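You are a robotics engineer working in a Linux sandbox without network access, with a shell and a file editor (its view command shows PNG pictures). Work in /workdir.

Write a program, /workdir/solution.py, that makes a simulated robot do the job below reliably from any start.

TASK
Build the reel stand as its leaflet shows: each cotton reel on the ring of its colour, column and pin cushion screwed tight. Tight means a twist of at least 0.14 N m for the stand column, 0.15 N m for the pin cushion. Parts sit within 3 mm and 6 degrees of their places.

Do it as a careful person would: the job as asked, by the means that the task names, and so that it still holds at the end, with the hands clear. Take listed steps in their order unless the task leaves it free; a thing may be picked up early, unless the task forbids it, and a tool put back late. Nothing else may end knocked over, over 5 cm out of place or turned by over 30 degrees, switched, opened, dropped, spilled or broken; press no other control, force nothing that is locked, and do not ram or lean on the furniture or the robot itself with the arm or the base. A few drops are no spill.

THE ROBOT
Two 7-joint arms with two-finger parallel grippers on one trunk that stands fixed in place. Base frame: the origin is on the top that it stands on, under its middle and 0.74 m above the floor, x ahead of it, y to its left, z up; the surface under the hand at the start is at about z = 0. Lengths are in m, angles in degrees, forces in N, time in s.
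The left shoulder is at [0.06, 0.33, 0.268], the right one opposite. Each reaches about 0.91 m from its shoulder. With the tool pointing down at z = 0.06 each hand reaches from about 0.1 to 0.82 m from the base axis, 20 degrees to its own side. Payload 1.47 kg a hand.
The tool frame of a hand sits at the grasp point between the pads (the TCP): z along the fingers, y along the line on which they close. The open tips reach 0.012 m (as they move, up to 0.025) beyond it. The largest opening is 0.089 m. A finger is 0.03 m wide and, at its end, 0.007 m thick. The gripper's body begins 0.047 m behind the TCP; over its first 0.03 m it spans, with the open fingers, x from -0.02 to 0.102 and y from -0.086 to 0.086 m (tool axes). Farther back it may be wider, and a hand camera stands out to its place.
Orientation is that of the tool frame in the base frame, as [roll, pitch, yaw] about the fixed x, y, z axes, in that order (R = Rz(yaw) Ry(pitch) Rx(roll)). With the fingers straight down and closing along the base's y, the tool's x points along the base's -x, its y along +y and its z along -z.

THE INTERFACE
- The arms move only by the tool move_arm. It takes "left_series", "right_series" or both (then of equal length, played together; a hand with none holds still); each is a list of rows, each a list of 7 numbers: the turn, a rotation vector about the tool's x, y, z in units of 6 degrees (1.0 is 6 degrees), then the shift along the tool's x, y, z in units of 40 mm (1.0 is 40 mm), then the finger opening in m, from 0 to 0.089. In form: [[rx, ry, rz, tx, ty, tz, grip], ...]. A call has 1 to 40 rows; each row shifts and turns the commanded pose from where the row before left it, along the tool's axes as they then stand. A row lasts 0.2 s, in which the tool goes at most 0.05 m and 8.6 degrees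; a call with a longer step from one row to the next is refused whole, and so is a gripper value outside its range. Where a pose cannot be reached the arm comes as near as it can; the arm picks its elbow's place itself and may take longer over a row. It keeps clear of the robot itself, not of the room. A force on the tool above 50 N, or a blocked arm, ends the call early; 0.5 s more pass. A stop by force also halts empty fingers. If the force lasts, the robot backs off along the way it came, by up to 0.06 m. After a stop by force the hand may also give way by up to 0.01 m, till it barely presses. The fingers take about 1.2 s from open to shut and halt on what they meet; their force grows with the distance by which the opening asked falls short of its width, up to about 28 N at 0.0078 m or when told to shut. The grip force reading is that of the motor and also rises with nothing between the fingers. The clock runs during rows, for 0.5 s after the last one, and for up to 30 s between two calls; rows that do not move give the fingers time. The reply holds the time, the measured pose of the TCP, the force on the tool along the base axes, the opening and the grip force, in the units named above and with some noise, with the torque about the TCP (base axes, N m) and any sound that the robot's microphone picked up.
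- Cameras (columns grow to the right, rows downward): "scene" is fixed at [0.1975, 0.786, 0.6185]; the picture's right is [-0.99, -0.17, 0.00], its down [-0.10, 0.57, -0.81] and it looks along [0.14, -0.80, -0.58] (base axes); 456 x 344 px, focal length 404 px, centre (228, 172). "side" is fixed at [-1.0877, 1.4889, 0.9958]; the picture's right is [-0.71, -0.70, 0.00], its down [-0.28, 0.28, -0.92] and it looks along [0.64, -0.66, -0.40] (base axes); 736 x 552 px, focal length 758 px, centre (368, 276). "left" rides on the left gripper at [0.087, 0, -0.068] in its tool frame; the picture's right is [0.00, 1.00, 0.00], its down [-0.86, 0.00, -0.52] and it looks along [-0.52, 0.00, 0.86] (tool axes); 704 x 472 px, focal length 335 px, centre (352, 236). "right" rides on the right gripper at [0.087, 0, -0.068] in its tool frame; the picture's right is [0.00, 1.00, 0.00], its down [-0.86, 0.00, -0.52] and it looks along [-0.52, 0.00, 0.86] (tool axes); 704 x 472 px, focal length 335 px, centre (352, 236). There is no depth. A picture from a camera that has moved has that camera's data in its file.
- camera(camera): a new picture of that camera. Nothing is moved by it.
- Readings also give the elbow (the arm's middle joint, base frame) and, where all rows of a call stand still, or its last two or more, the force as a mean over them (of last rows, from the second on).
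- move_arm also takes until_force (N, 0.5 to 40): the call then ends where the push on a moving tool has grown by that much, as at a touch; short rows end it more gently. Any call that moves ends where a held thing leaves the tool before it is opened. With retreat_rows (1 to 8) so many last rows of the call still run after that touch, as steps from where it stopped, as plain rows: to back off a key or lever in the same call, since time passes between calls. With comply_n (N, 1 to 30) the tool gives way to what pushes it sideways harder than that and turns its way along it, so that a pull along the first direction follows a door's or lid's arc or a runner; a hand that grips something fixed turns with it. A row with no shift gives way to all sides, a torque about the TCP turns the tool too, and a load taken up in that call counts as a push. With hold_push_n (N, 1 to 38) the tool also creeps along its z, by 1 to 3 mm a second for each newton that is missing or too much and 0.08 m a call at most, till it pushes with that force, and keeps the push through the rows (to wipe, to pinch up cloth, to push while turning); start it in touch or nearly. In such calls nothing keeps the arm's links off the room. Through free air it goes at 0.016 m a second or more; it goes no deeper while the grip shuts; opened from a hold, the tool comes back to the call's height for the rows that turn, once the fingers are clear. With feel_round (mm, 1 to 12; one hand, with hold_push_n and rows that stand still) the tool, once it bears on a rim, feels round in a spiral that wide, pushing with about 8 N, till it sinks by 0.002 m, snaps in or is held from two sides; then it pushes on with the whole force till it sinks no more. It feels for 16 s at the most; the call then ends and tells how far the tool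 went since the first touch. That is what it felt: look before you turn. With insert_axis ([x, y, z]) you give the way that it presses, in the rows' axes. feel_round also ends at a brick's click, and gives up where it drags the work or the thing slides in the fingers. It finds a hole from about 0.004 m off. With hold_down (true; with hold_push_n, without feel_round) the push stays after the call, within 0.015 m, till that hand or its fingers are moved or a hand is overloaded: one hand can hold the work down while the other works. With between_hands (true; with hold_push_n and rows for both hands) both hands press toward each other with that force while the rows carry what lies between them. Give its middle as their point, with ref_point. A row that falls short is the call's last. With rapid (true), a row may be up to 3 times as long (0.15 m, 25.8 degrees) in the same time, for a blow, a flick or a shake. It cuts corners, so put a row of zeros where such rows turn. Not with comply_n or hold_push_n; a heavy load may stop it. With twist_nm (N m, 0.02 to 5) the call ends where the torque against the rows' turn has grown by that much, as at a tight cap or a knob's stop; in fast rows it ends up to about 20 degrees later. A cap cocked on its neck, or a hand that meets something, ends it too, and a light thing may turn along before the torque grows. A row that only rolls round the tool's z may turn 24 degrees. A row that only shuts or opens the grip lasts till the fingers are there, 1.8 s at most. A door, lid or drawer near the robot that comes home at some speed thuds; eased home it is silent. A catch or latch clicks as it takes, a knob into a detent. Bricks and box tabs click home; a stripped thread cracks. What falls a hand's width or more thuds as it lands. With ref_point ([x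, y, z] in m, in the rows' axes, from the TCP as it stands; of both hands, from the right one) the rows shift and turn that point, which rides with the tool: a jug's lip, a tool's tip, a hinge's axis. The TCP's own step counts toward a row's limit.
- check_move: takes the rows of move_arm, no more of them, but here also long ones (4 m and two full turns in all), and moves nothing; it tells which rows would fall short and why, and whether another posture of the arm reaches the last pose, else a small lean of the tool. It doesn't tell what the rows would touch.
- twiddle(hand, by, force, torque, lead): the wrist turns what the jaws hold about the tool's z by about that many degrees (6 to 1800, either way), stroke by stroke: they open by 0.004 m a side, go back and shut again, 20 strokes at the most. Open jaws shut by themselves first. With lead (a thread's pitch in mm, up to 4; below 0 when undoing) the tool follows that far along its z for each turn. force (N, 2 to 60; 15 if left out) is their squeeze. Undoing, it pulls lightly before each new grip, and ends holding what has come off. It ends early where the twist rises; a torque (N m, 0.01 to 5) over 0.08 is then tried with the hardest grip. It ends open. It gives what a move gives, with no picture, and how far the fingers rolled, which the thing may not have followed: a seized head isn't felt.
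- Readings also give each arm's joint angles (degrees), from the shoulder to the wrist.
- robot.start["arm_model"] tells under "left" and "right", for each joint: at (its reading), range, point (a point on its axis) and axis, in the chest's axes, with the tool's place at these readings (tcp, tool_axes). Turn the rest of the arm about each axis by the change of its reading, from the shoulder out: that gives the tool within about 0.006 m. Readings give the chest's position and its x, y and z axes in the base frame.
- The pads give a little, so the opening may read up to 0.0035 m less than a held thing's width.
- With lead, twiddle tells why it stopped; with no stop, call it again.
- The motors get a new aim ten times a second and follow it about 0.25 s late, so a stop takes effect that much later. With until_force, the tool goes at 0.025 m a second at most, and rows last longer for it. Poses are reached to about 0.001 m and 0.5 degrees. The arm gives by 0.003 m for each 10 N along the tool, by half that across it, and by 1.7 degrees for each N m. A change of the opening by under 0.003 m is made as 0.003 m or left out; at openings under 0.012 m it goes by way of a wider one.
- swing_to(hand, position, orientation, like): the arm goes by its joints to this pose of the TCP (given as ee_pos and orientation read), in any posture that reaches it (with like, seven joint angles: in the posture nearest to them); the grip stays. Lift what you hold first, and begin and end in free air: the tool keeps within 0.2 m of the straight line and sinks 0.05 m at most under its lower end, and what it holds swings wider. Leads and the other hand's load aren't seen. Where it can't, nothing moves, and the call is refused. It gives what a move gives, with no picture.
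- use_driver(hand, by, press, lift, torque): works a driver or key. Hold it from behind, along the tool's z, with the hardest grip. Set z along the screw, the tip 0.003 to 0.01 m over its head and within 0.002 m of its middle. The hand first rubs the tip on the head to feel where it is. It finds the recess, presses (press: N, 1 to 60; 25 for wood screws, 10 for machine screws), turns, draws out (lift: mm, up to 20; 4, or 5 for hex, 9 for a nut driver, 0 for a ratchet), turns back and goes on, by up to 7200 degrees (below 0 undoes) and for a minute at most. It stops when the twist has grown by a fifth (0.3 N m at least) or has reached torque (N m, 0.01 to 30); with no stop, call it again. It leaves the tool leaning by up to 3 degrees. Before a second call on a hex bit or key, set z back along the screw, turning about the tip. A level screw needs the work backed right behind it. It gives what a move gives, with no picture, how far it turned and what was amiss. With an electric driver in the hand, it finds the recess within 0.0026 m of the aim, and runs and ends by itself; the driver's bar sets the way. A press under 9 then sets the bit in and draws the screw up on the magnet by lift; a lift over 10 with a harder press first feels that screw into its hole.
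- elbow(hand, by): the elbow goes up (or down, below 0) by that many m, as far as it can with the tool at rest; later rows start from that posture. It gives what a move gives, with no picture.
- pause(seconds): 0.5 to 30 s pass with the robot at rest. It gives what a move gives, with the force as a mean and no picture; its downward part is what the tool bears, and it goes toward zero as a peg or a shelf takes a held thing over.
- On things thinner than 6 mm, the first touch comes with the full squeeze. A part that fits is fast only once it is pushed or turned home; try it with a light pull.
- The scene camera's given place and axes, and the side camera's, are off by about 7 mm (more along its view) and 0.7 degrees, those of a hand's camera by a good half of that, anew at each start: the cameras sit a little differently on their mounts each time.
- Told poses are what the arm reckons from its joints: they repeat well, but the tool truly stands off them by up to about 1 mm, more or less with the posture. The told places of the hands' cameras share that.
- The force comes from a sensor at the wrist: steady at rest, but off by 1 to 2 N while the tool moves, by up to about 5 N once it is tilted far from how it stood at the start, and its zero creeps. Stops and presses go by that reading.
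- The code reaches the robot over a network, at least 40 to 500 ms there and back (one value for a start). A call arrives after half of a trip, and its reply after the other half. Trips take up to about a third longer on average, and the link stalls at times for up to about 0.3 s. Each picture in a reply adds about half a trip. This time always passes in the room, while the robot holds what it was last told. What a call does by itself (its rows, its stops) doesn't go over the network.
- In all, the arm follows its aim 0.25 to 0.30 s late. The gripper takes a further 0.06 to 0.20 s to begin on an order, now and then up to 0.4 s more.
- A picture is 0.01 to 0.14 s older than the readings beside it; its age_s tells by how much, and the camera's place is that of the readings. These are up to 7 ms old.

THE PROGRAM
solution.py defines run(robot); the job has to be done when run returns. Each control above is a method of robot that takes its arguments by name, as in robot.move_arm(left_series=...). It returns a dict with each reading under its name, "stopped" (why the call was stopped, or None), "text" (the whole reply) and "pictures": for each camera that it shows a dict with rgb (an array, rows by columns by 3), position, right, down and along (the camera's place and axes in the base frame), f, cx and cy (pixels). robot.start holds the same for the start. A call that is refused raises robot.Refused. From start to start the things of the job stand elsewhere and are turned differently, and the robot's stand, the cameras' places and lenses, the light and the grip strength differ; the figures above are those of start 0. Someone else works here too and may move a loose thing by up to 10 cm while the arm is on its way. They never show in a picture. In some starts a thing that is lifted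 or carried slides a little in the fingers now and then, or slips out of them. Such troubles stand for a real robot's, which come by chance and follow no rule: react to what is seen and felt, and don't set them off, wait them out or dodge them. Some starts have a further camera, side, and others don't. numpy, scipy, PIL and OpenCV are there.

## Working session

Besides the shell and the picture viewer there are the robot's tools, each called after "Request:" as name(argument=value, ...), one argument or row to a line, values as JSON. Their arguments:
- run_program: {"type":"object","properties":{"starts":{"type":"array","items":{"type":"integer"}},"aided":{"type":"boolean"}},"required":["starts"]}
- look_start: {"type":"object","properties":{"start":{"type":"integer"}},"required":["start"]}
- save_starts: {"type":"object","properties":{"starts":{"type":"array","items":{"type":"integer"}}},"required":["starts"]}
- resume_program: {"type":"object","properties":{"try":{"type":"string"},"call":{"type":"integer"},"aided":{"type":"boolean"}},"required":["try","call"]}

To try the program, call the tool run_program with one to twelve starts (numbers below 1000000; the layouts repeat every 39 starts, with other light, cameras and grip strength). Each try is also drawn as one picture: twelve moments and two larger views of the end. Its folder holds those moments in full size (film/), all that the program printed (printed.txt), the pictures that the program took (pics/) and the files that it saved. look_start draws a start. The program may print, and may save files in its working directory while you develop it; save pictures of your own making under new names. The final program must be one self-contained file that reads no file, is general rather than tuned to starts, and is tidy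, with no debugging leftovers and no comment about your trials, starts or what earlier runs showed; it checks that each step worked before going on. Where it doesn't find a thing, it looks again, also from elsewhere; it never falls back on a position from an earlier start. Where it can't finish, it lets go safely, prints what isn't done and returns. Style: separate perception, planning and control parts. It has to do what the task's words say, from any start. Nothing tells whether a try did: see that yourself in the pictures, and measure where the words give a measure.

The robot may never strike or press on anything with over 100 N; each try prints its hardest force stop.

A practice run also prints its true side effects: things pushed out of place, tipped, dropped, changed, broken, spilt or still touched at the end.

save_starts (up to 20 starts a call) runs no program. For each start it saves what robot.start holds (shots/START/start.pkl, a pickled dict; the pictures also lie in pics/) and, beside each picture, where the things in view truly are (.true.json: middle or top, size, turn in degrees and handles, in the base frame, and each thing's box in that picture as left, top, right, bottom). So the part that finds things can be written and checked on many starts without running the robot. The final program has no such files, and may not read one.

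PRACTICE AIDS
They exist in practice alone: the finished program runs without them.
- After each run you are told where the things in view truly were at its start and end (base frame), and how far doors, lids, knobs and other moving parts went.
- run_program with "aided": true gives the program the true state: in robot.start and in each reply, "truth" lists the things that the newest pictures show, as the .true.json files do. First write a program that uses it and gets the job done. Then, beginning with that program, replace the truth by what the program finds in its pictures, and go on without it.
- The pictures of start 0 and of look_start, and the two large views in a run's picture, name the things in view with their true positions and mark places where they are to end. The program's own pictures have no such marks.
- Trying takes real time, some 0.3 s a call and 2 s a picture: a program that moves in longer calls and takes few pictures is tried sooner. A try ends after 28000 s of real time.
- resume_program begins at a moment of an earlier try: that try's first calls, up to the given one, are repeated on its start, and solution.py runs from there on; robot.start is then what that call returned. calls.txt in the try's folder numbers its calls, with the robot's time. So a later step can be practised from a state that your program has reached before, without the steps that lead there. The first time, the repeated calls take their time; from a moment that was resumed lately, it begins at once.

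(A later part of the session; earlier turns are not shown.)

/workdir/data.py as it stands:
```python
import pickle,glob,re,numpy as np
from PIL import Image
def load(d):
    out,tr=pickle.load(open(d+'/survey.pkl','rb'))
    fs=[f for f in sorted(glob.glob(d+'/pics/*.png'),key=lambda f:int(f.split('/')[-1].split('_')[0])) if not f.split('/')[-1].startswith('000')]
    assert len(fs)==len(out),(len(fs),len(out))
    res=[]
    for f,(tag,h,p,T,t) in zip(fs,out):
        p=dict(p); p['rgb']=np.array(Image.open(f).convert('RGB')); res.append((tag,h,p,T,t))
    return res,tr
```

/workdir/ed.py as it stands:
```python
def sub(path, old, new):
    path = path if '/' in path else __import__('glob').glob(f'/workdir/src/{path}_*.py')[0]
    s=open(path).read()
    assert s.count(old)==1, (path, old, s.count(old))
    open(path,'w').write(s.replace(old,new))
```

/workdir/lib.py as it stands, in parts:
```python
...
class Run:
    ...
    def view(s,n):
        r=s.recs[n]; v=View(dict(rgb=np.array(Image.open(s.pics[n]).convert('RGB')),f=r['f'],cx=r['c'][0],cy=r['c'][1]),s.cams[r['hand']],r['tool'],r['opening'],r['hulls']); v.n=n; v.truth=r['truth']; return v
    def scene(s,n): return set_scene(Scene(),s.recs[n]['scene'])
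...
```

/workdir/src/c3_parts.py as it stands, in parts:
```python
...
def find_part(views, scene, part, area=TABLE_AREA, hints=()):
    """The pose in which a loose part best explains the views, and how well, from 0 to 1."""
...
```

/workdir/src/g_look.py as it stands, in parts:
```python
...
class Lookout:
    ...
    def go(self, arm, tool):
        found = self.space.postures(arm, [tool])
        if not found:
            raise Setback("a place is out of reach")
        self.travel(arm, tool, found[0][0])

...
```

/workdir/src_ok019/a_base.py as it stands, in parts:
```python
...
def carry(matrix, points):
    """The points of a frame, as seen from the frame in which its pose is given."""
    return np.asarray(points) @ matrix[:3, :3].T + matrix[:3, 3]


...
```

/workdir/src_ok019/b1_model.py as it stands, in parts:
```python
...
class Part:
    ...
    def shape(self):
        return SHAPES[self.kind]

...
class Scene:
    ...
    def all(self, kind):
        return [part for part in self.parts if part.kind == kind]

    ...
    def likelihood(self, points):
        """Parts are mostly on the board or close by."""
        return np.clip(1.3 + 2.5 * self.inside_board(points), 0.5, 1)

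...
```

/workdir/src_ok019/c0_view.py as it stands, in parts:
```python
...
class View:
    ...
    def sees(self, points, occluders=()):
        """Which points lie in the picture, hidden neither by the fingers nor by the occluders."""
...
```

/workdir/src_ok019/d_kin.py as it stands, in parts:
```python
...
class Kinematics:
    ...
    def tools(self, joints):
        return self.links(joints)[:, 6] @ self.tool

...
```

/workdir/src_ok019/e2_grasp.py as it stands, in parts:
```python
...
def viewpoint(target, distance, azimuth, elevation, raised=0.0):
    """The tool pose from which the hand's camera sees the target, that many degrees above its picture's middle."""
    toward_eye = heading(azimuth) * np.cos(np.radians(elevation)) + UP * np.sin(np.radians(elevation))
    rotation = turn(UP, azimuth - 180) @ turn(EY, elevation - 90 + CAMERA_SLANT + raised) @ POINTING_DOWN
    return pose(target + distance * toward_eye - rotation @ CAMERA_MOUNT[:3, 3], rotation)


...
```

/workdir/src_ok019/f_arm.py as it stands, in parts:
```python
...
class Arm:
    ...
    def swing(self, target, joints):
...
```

```bash
cd /workdir; export OMP_NUM_THREADS=1 OPENBLAS_NUM_THREADS=1; grep -n "DROP yellow reel" -A400 runs/021_start425/log.txt | grep "find yellow" | cut -c1-140; grep -n "DROP red reel" -A400 runs/021_start428/log.txt | grep "\(find\|onmate\) red" | cut -c1-140 | head -8; cat src/c0_view.py | sed -n 1,150p
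```

```text
216- 1073 c551 p125 find yellow reel [123, 124] (301.1,-322.2,30.9) m 0.29 err(61.1,-267.2,-26.1) tilt 59/0
222- 1130 c589 p137 find yellow reel 125..136 (511.7,-711.3,24.5) m 0.19 tilt 50
229- 1193 c627 p149 find yellow reel 137..148 (91.2,-711.7,23.1) m 0.16 tilt 66
236- 1257 c666 p161 find yellow reel 149..160 (708.2,392.0,25.8) m 0.23 tilt 50
243- 1321 c706 p173 find yellow reel 161..172 (512.3,-714.0,24.6) m 0.17 tilt 53
250- 1384 c744 p185 find yellow reel 173..184 (103.2,-712.6,25.7) m 0.19 tilt 52
189-  898 c464 p101 find red reel [99, 100] (308.4,55.3,46.8) m 0.26 err(-22.6,21.3,-51.2) tilt 83/55
195-  956 c503 p113 find red reel 101..112 (709.3,-351.8,24.7) m 0.18 tilt 59
196-  956 c503 p113 onmate red reel 101..112 off (-0.3,-0.0,7.1) m 0.24 err(-8.0,10.9,-33.9) tilt 1/55
203- 1020 c543 p125 find red reel 113..124 (327.1,44.0,55.4) m 0.27 tilt 1
204- 1020 c543 p125 onmate red reel 113..124 off (0.3,-0.7,10.7) m 0.25 err(-7.4,10.1,-30.3) tilt 1/55
211- 1083 c581 p137 find red reel 125..136 (106.8,-714.4,25.4) m 0.18 tilt 53
212- 1083 c581 p137 onmate red reel 125..136 off (-0.2,-0.2,9.7) m 0.22 err(-7.9,10.7,-31.3) tilt 1/55
219- 1148 c620 p149 find red reel 137..148 (709.9,-352.4,24.3) m 0.20 tilt 59
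# =============================================================================
# Perception: pictures and the materials in them
# =============================================================================

# A colour is (log red/green, log blue/green, log brightness). Sheen and shade spread a material
# along a line in the first two: its pale end, its pure end, the line's width, the range of
# brightness and how common the material is.
COLOUR_LINES = {
    "wood": ((0.12, -0.16), (0.29, -0.45), 0.035, (4.1, 5.5), 1.0),
    "red": ((0.24, 0.05), (0.93, 0.03), 0.06, (3.5, 5.4), 0.7),
    "yellow": ((0.13, -0.36), (0.18, -0.91), 0.04, (3.8, 5.4), 0.5),
    "green": ((-0.19, -0.15), (-0.40, -0.38), 0.045, (3.4, 5.0), 0.4),
    "blue": ((-0.16, 0.22), (-0.34, 0.43), 0.035, (3.5, 5.2), 0.4),
    "purple": ((0.06, 0.16), (0.31, 0.45), 0.05, (3.4, 5.2), 0.4),
    "dark": ((0.17, -0.06), (0.37, -0.27), 0.04, (3.4, 4.8), 1.0),
    "grey": ((-0.01, 0.01), (0.03, -0.04), 0.028, (4.0, 5.6), 0.5),
    "hole": ((-0.05, 0.05), (0.25, -0.25), 0.12, (2.0, 3.2), 2.0),
    "table": ((-0.08, 0.02), (-0.17, -0.09), 0.025, (3.9, 5.4), 2.0),
    "felt": ((-0.05, 0.08), (-0.11, 0.15), 0.02, (3.9, 5.4), 2.0),
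}
MATERIALS = tuple(COLOUR_LINES)


class Palette:
    """A table of how likely each material is for each colour."""

    LOW, CELL, COUNT = np.float32([-0.7, -1.2, 2.0]), np.float32([0.0125, 0.0125, 0.25]), (150, 150, 15)

    def __init__(self):
        colours = self.LOW + (grid(*map(np.arange, self.COUNT)) + 0.5) * self.CELL
        noise = 1.2 * np.exp(-colours[:, 2])
        densities = []
        for pale, pure, width, (dim, bright), share in COLOUR_LINES.values():
            width = np.hypot(width, noise)
            off = rod_distance(colours[:, :2], pale, pure, 0) / width
            beyond = np.maximum(0, np.maximum(dim - colours[:, 2], colours[:, 2] - bright)) / 0.2
            area = width * (2.5 * width + np.linalg.norm(np.subtract(pure, pale)))
            densities.append(share / area * (1 + (off ** 2 + beyond ** 2) / 8) ** -5)
        total = np.sum(densities, 0) + 0.3
        self.chances = np.float32(np.transpose(densities) / total[:, None])
        self.log_density = np.log(total)

    def cells(self, colours):
        cells = np.clip(((colours - self.LOW) / self.CELL).astype(np.int32), 0, np.int32(self.COUNT) - 1)
        return (cells[..., 0] * self.COUNT[1] + cells[..., 1]) * self.COUNT[2] + cells[..., 2]

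    def cast_of(self, colours):
        """The colour cast whose removal makes the colours most like the known materials."""
        cast = np.zeros(3)
        for step in (0.02, 0.004):
            casts = cast + step * grid(np.arange(-9, 10), np.arange(-9, 10), [0])
            cast = casts[np.argmax([self.log_density[self.cells(colours - each)].mean() for each in casts])]
        return np.float32(cast)


PALETTE = Palette()


@dataclass(eq=False)
class Camera:
    """What is known of a hand's camera."""
    mount: np.ndarray = field(default_factory=CAMERA_MOUNT.copy)
    cast: np.ndarray = field(default_factory=lambda: np.zeros(3, np.float32))


class View:
    """One picture from a hand's camera."""

    def __init__(self, picture, camera, tool, opening, robot_hulls=()):
        self.camera, self.tool, self.opening, self.robot_hulls = camera, tool, opening, list(robot_hulls)
        self.focal, self.centre = picture["f"], np.array([picture["cx"], picture["cy"]])
        self.rgb = picture["rgb"]
        self.size = np.array(self.rgb.shape[1::-1])
        smooth = cv2.GaussianBlur(self.rgb.astype(np.float32), (0, 0), 0.7)
        self.colours = smooth @ np.float32([[0.33, 1.2, 0.6], [0.33, -1.2, 0.6], [0.33, 0, -1.2]])
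        self.slant = self._slant()
        self.classify()

    def _slant(self):
        """At each pixel the cosine and sine of twice the direction across an edge, fading where there is none."""
        soft = cv2.GaussianBlur(self.colours, (0, 0), 0.8)
        across, down = (cv2.Sobel(soft, cv2.CV_32F, *order, scale=1 / 8) for order in ((1, 0), (0, 1)))
        doubled = np.dstack([(across ** 2 - down ** 2).sum(-1), (2 * across * down).sum(-1)])
        return cv2.GaussianBlur(doubled / ((across ** 2 + down ** 2).sum(-1, keepdims=True) + 4.0 ** 2), (0, 0), 0.7)

    def log_colours(self):
        logs = np.log(cv2.GaussianBlur(self.rgb.astype(np.float32), (0, 0), 0.9) + 8)
        return logs @ np.float32([[1, 0, 1 / 3], [-1, -1, 1 / 3], [0, 1, 1 / 3]])

    def classify(self):
        self.cells = PALETTE.cells(self.log_colours() - self.camera.cast)

    @property
    def pose(self):
        return self.tool @ self.camera.mount

    @property
    def eye(self):
        return self.pose[:3, 3]

    def project(self, points):
        local = carry(inverse(self.pose), points)
        return self.focal * local[..., :2] / np.maximum(local[..., 2:], MM) + self.centre

    def colours_at(self, pixels):
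        return cv2.remap(self.colours, np.float32(pixels - 0.5), None, cv2.INTER_LINEAR,
                         borderMode=cv2.BORDER_REPLICATE)

    def lookup(self, image, pixels):
        columns, rows = (np.clip(pixels[..., k], 0, self.size[k] - 1).astype(np.intp) for k in (0, 1))
        return image[rows, columns]

    def chance(self, pixels, material):
        return PALETTE.chances[self.lookup(self.cells, pixels), material]

    def sees(self, points, occluders=()):
        """Which points lie in the picture, hidden neither by the fingers nor by the occluders."""
        pixels = self.project(points)
        seen = ((pixels > 4) & (pixels < self.size - 4)).all(-1)
        local, eye = carry(inverse(self.tool), points), self.camera.mount[:3, 3]
        for low, high in finger_boxes(self.opening):
            seen &= ~ray_hits_box(eye, local, low, high)
        eye = self.eye
        for thing in occluders:
            if seen.any():
                seen[seen] = ~thing.hides(eye, points[seen])
        return seen

    def finger_hulls(self):
        return [carry(self.tool, grid(*box.T)) for box in finger_boxes(self.opening)]

    def clear_of(self, hulls):
        """Mask of the pixels that show none of these convex bodies."""
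        mask = np.zeros(self.size[::-1], np.uint8)
        mask[2:-2, 2:-2] = 1
        for corners in hulls:
            corners = corners[carry(inverse(self.pose), corners)[:, 2] > 10 * MM]
            if len(corners) > 2:
                outline = cv2.convexHull(np.int32(np.clip(self.project(corners), -9000, 9000)))
                cv2.fillConvexPoly(mask, outline, 0)
        return cv2.erode(mask, np.ones((3, 3), np.uint8))


def balance_colours(camera, views):
    colours = np.vstack([view.log_colours()[5:view.size[1] * 6 // 10:13, 5::17].reshape(-1, 3) for view in views])
    camera.cast = PALETTE.cast_of(colours)
    for view in views:
        view.classify()
```

```bash
cd /workdir; export OMP_NUM_THREADS=1 OPENBLAS_NUM_THREADS=1; cat > t_tmp.py <<'E'
from ed import sub
sub('d','''        """Low for postures with the elbow up, far from joint limits and singularities."""''','''        """Low for postures with the elbow up and the wrist not flipped, far from joint limits and singularities."""''')
sub('d','''            + (np.clip(0.12 - weakest, 0, None) / 0.05) ** 2''','''            + (np.clip(0.12 - weakest, 0, None) / 0.05) ** 2 + 10 * ((abs(joints[:, 4]) > 0.9) & (joints[:, 5] < 0.26))''')
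sub('e1','''        length, checked = np.abs(np.array(nodes)[:, None] - np.array(nodes)).max(-1) + 0.6, {}
''','''        length, checked = np.abs(np.array(nodes)[:, None] - np.array(nodes)).max(-1) + 0.6, {}
        if arm.load:
            length += 4 * arm.kinematics.tools(nodes)[:, 2, 3]
''')
sub('e1','''        """Postures to swing through to the goal, the goal included; None if no free way is found.

        barred lists pairs of postures between which the arm will not swing."""''','''        """Postures to swing through to the goal, the goal included; None if no free way is found.

        A load is kept low. barred lists pairs of postures between which the arm will not swing."""''')
sub('c2','''TABLE_AREA = np.array([[-0.06, -0.70], [0.72, 0.66]])
''','''TABLE_AREA = np.array([[-0.06, -0.70], [0.72, 0.66]])
WIDE_AREA = np.array([[-0.16, -0.82], [0.86, 0.82]])
''')
sub('c3','''            results.append((trial.pose, score * scene.likelihood(trial.middle)
''','''            results.append((trial.pose, score * (1 if hints else scene.likelihood(trial.middle))
''')
sub('g','''# A sweep goes out along the lanes and back: the x of the point looked at, the azimuth and the elevation.
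SWEEPS = (((0.33, 180, 70), (0.26, 0, 65)), ((0.42, 150, 62), (0.20, -35, 72)), ((0.28, 215, 75), (0.34, 40, 70)))
''','''# A sweep goes out across the lanes and back, each way with the x of the point looked at, the azimuth and the elevation.
# Its last figure widens the lanes.
SWEEPS = (((0.33, 180, 70), (0.26, 0, 65), 1.0), ((0.42, 150, 62), (0.20, -35, 72), 1.0),
          ((0.62, 180, 66), (0.12, 0, 66), 1.5), ((0.28, 215, 75), (0.34, 40, 70), 1.0))
''')
sub('g','''        (near, far), views = SWEEPS[self.sweeps % len(SWEEPS)], []
''','''        (out, back, width), views = SWEEPS[self.sweeps % len(SWEEPS)], []
''')
sub('g','''            for (x, azimuth, elevation), y in [(near, y) for y in lanes] + [(far, y) for y in lanes[::-1]]:
                with suppress(Setback):
                    self.go(arm, viewpoint(np.array([x, y, 0]), 0.37, azimuth, elevation))
''','''            for (x, azimuth, elevation), y in [(out, y) for y in lanes] + [(back, y) for y in lanes[::-1]]:
                with suppress(Setback):
                    self.go(arm, viewpoint(np.array([x, width * y, 0]), 0.37, azimuth, elevation))
''')
sub('g','''sorted([find_part(views, self.scene, part), find_on_mates''','''sorted([find_part(views, self.scene, part, WIDE_AREA), find_on_mates''')
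E
python3 t_tmp.py; cat > t_tmp.py <<'E'
from lib import *
R=Run('021_start425')
for a in (125,137,149):
    vs=[R.view(n) for n in range(a,a+12)]; sc=R.scene(a); p=[q for q in sc.all('reel') if q.colour=='yellow'][0]
    t=time.process_time(); pl,m=find_part(vs,sc,p,WIDE_AREA); print(a,np.round(carry(pl,p.shape.middle),3),round(m,2),round(time.process_time()-t,1),[int(v.sees(np.array([[0.731,-0.221,0.014]]),[sc.leaflet])[0]) for v in vs])
E
python3 t_tmp.py; sed -n 1,200p dry.py | head -70
```

```text
125 [ 0.355 -0.72   0.026] 0.17 4.1 [0, 0, 0, 0, 0, 0, 0, 0, 0, 0, 0, 0]
137 [ 0.046 -0.773  0.024] 0.14 4.5 [0, 0, 0, 0, 0, 0, 0, 0, 0, 0, 0, 0]
149 [0.708 0.392 0.026] 0.23 4.3 [0, 0, 0, 0, 0, 0, 0, 0, 0, 0, 0, 0]
from lib import *
import sys,time
START=pickle.load(open('shots/0/start.pkl','rb'))
class FakeRobot:
    class Refused(Exception): pass
    def __init__(s,st): s.start=st
N=dict(sw=0)
def f_move(self,T=None,**o):
    for t in ([] if T is None else [T]):
        n=int(separation(self.aim,t)[0]/0.03)+1; a=self.aim
        for k in range(1,n+1):
            q,ok=self.kinematics.solve(between(a,t,k/n),self.joints[None],margin=0.02); self.joints=q[0]
        if not ok[0]: print('   MOVE SHORT',t[:3,3])
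        self.aim=self.pose=t
    self.opening=self.grip if self.grip>0 else 0.03; self.stopped=None
    return True
def f_swing(self,t,q): self.joints=q; self.aim=self.pose=t; N['sw']+=1
Arm.move=f_move; Arm.swing=f_swing; Arm.pause=lambda s,x=0:None; Arm.holding=property(lambda s:bool(s.load)); Arm.twiddle=lambda s,*a:(0,True)
Lookout.look=lambda s,a:None; Lookout.confirm=lambda *a:None; Lookout.is_home=lambda *a:True; Lookout.read_foot=lambda *a,**k:False
def rl(s,arm): arm.load.pose=arm.pose@arm.grasp.hold
Lookout.read_load=rl; import lib; lib.recolour=lambda *a:False; Lookout.calibrate=lambda s,*a:s.scene.move_foot(s.scene.levelled(s.scene.foot.pose))
def insp(s,part):
    v=[]
    for arm in s.arms_near(part): v+=s.close_views(arm,part.middle,2-len(v),[part])
    if len(v)<2: print('   only',len(v),'views of',part.name,part.middle)
    s.close_ups={part:v}; return True
Lookout.inspect=insp
def ph(s,arm): arm.move(arm.grasp.aligned(arm.aim,s.scene.seat(arm.load,FITTINGS[arm.load.kind].thread)))
Handler.press_home=ph
_sd=Handler.set_down
def sd(s,arm,tilt):
    p=arm.load; _sd(s,arm,tilt); p.pose=rest_pose(p.shape,s.scene,p.middle,bearing(p.axis),tilt)
Handler.set_down=sd
_plan=Planner.plan
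def plan(s,part):
    t=time.time(); p=_plan(s,part); t=time.time()-t
    if not p: print('   NO PLAN',part.name,part.middle,round(part.tilt),round(t,1))
    elif p.cost>7.5 or t>15 or (p.tilt is not None and part.tilt>25 and abs(p.tilt-part.tilt)<25): print('   plan',part.name,part.middle,round(part.tilt),'->',p.tilt,p.arm.name,'cost %.1f (g %.1f pick %.1f) lean %.0f t %.1f'%(p.cost,p.grasp.cost,p.reach.cost,p.grasp.lean,t))
    return p
Planner.plan=plan
import json
def layout(k,rng):
    tr={}
    for f in glob.glob(f'shots/{k}/pics/*.true.json')+glob.glob(f'shots/{k}/*.true.json'):
        j=json.load(open(f)); j=j if isinstance(j,list) else j.get('things',j)
        for t in j: tr[(t['name'],tuple(t['centre']))]=t
    ts=true_scene(list(tr.values()))
    for p,c in zip(sorted(ts.all('pin'),key=lambda p:p.pose[1,3]),COLOURS): p.colour=c
    for p,c in zip(ts.all('reel'),COLOURS): p.colour=c
    if ts.foot.tilt>2: ts.foot.pose=pose(ts.foot.middle*[1,1,0]+[0.002,0,0.008],axes_along(turn(EY,-6)@UP,ts.foot.pose[:3,0]))
    for p in ts.parts:
        if p.tilt>3:
            m,best=p.middle,None
            for az in rng.permutation(72)*5:
                q=replace(p,pose=rest_pose(p.shape,ts,m,az,p.tilt)); pts=np.vstack([q.hull(),np.linspace(q.at(0),q.at(q.shape.height),8)])
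                c=max(0,abs(q.middle[2]-m[2])-0.0015)+max(0,-min(o.distance(pts).min() for o in ts.things([p])))
                if best is None or c<best[0]-1e-4: best=(c,q.pose)
            p.pose=best[1]
    return ts
if __name__=='__main__':
  for k in map(int,sys.argv[1:]):
    t0=time.time(); N['sw']=0; ts=layout(k,np.random.default_rng(k)); b=Builder(FakeRobot(pickle.load(open(f'shots/{k}/start.pkl','rb')))); b.TRIES=2
    set_scene(b.scene,scene_state(ts)); b.scene.parts.append(Part('peg',pose(),fitted=True)); b.scene.move_foot(b.scene.foot.pose)
    lo=b.lookout; print('layout',k,'shift',b.planner.foot_shift())
    lo.park(lo.arms['left']); lo.park(lo.arms['right']); lo.survey=lambda:None
    m=b.build(); b.clear_hands(); print('   missing',m[:2],'swings',N['sw'],'t',round(time.time()-t0),flush=True)
```

```bash
cd /workdir && wc -l src/*.py && cat build.sh && ls
```

```text
   103 src/a_base.py
    46 src/b0_hand.py
   289 src/b1_model.py
   148 src/c0_view.py
   191 src/c1_edges.py
   157 src/c2_find.py
   242 src/c3_parts.py
    95 src/d_kin.py
   182 src/e1_plan.py
   377 src/e2_grasp.py
   113 src/f_arm.py
   275 src/g_look.py
   226 src/h_handle.py
   107 src/i_build.py
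  2551 total
#!/bin/bash
# usage: build.sh [exp file]   -> solution.py
cd /workdir
{ first=1; for f in src/*.py; do [ $first = 1 ] || printf '\n\n'; first=0; cat $f; done; if [ -n "$1" ]; then printf '\n\n'; cat exp/common.py "$@"; fi; } > solution.py
python3 -c "import ast;ast.parse(open('solution.py').read())"
O006.pkl
S.pkl
__pycache__
a.txt
b.txt
build.sh
cal0.py
cases
col1.py
col2.py
data.py
dbg_way.py
dev0.py
dry.py
dry2.py
dryA.txt
dryB.txt
ed.py
exp
hue0.pkl
hue1.pkl
inhand0.pkl
inhand1.pkl
lib.py
m1.py
m2.py
m3.py
m4.py
m_scene.png
pics
rep.py
runs
shots
slides.pkl
solution.py
src
src_bak_ctx4
src_ctx7
src_ok016
src_ok017
src_ok018
src_ok019
stA.txt
stB.txt
start0
stress.py
t_19.py
t_37.py
t_cases.py
t_crop.py
t_dish.py
t_find.py
t_fix.py
t_flip.py
t_hold.py
t_hue.py
t_inhand.py
t_inhand2.py
t_kin.py
t_near.py
t_p.py
t_pins.py
t_reels.py
t_slide.py
t_sw.py
t_tmp.py
t_w24.py
t_way.py
t_way2.py
tab.py
v.png
v2.png
vis.py
ways
x005.npy
x006.pkl
```

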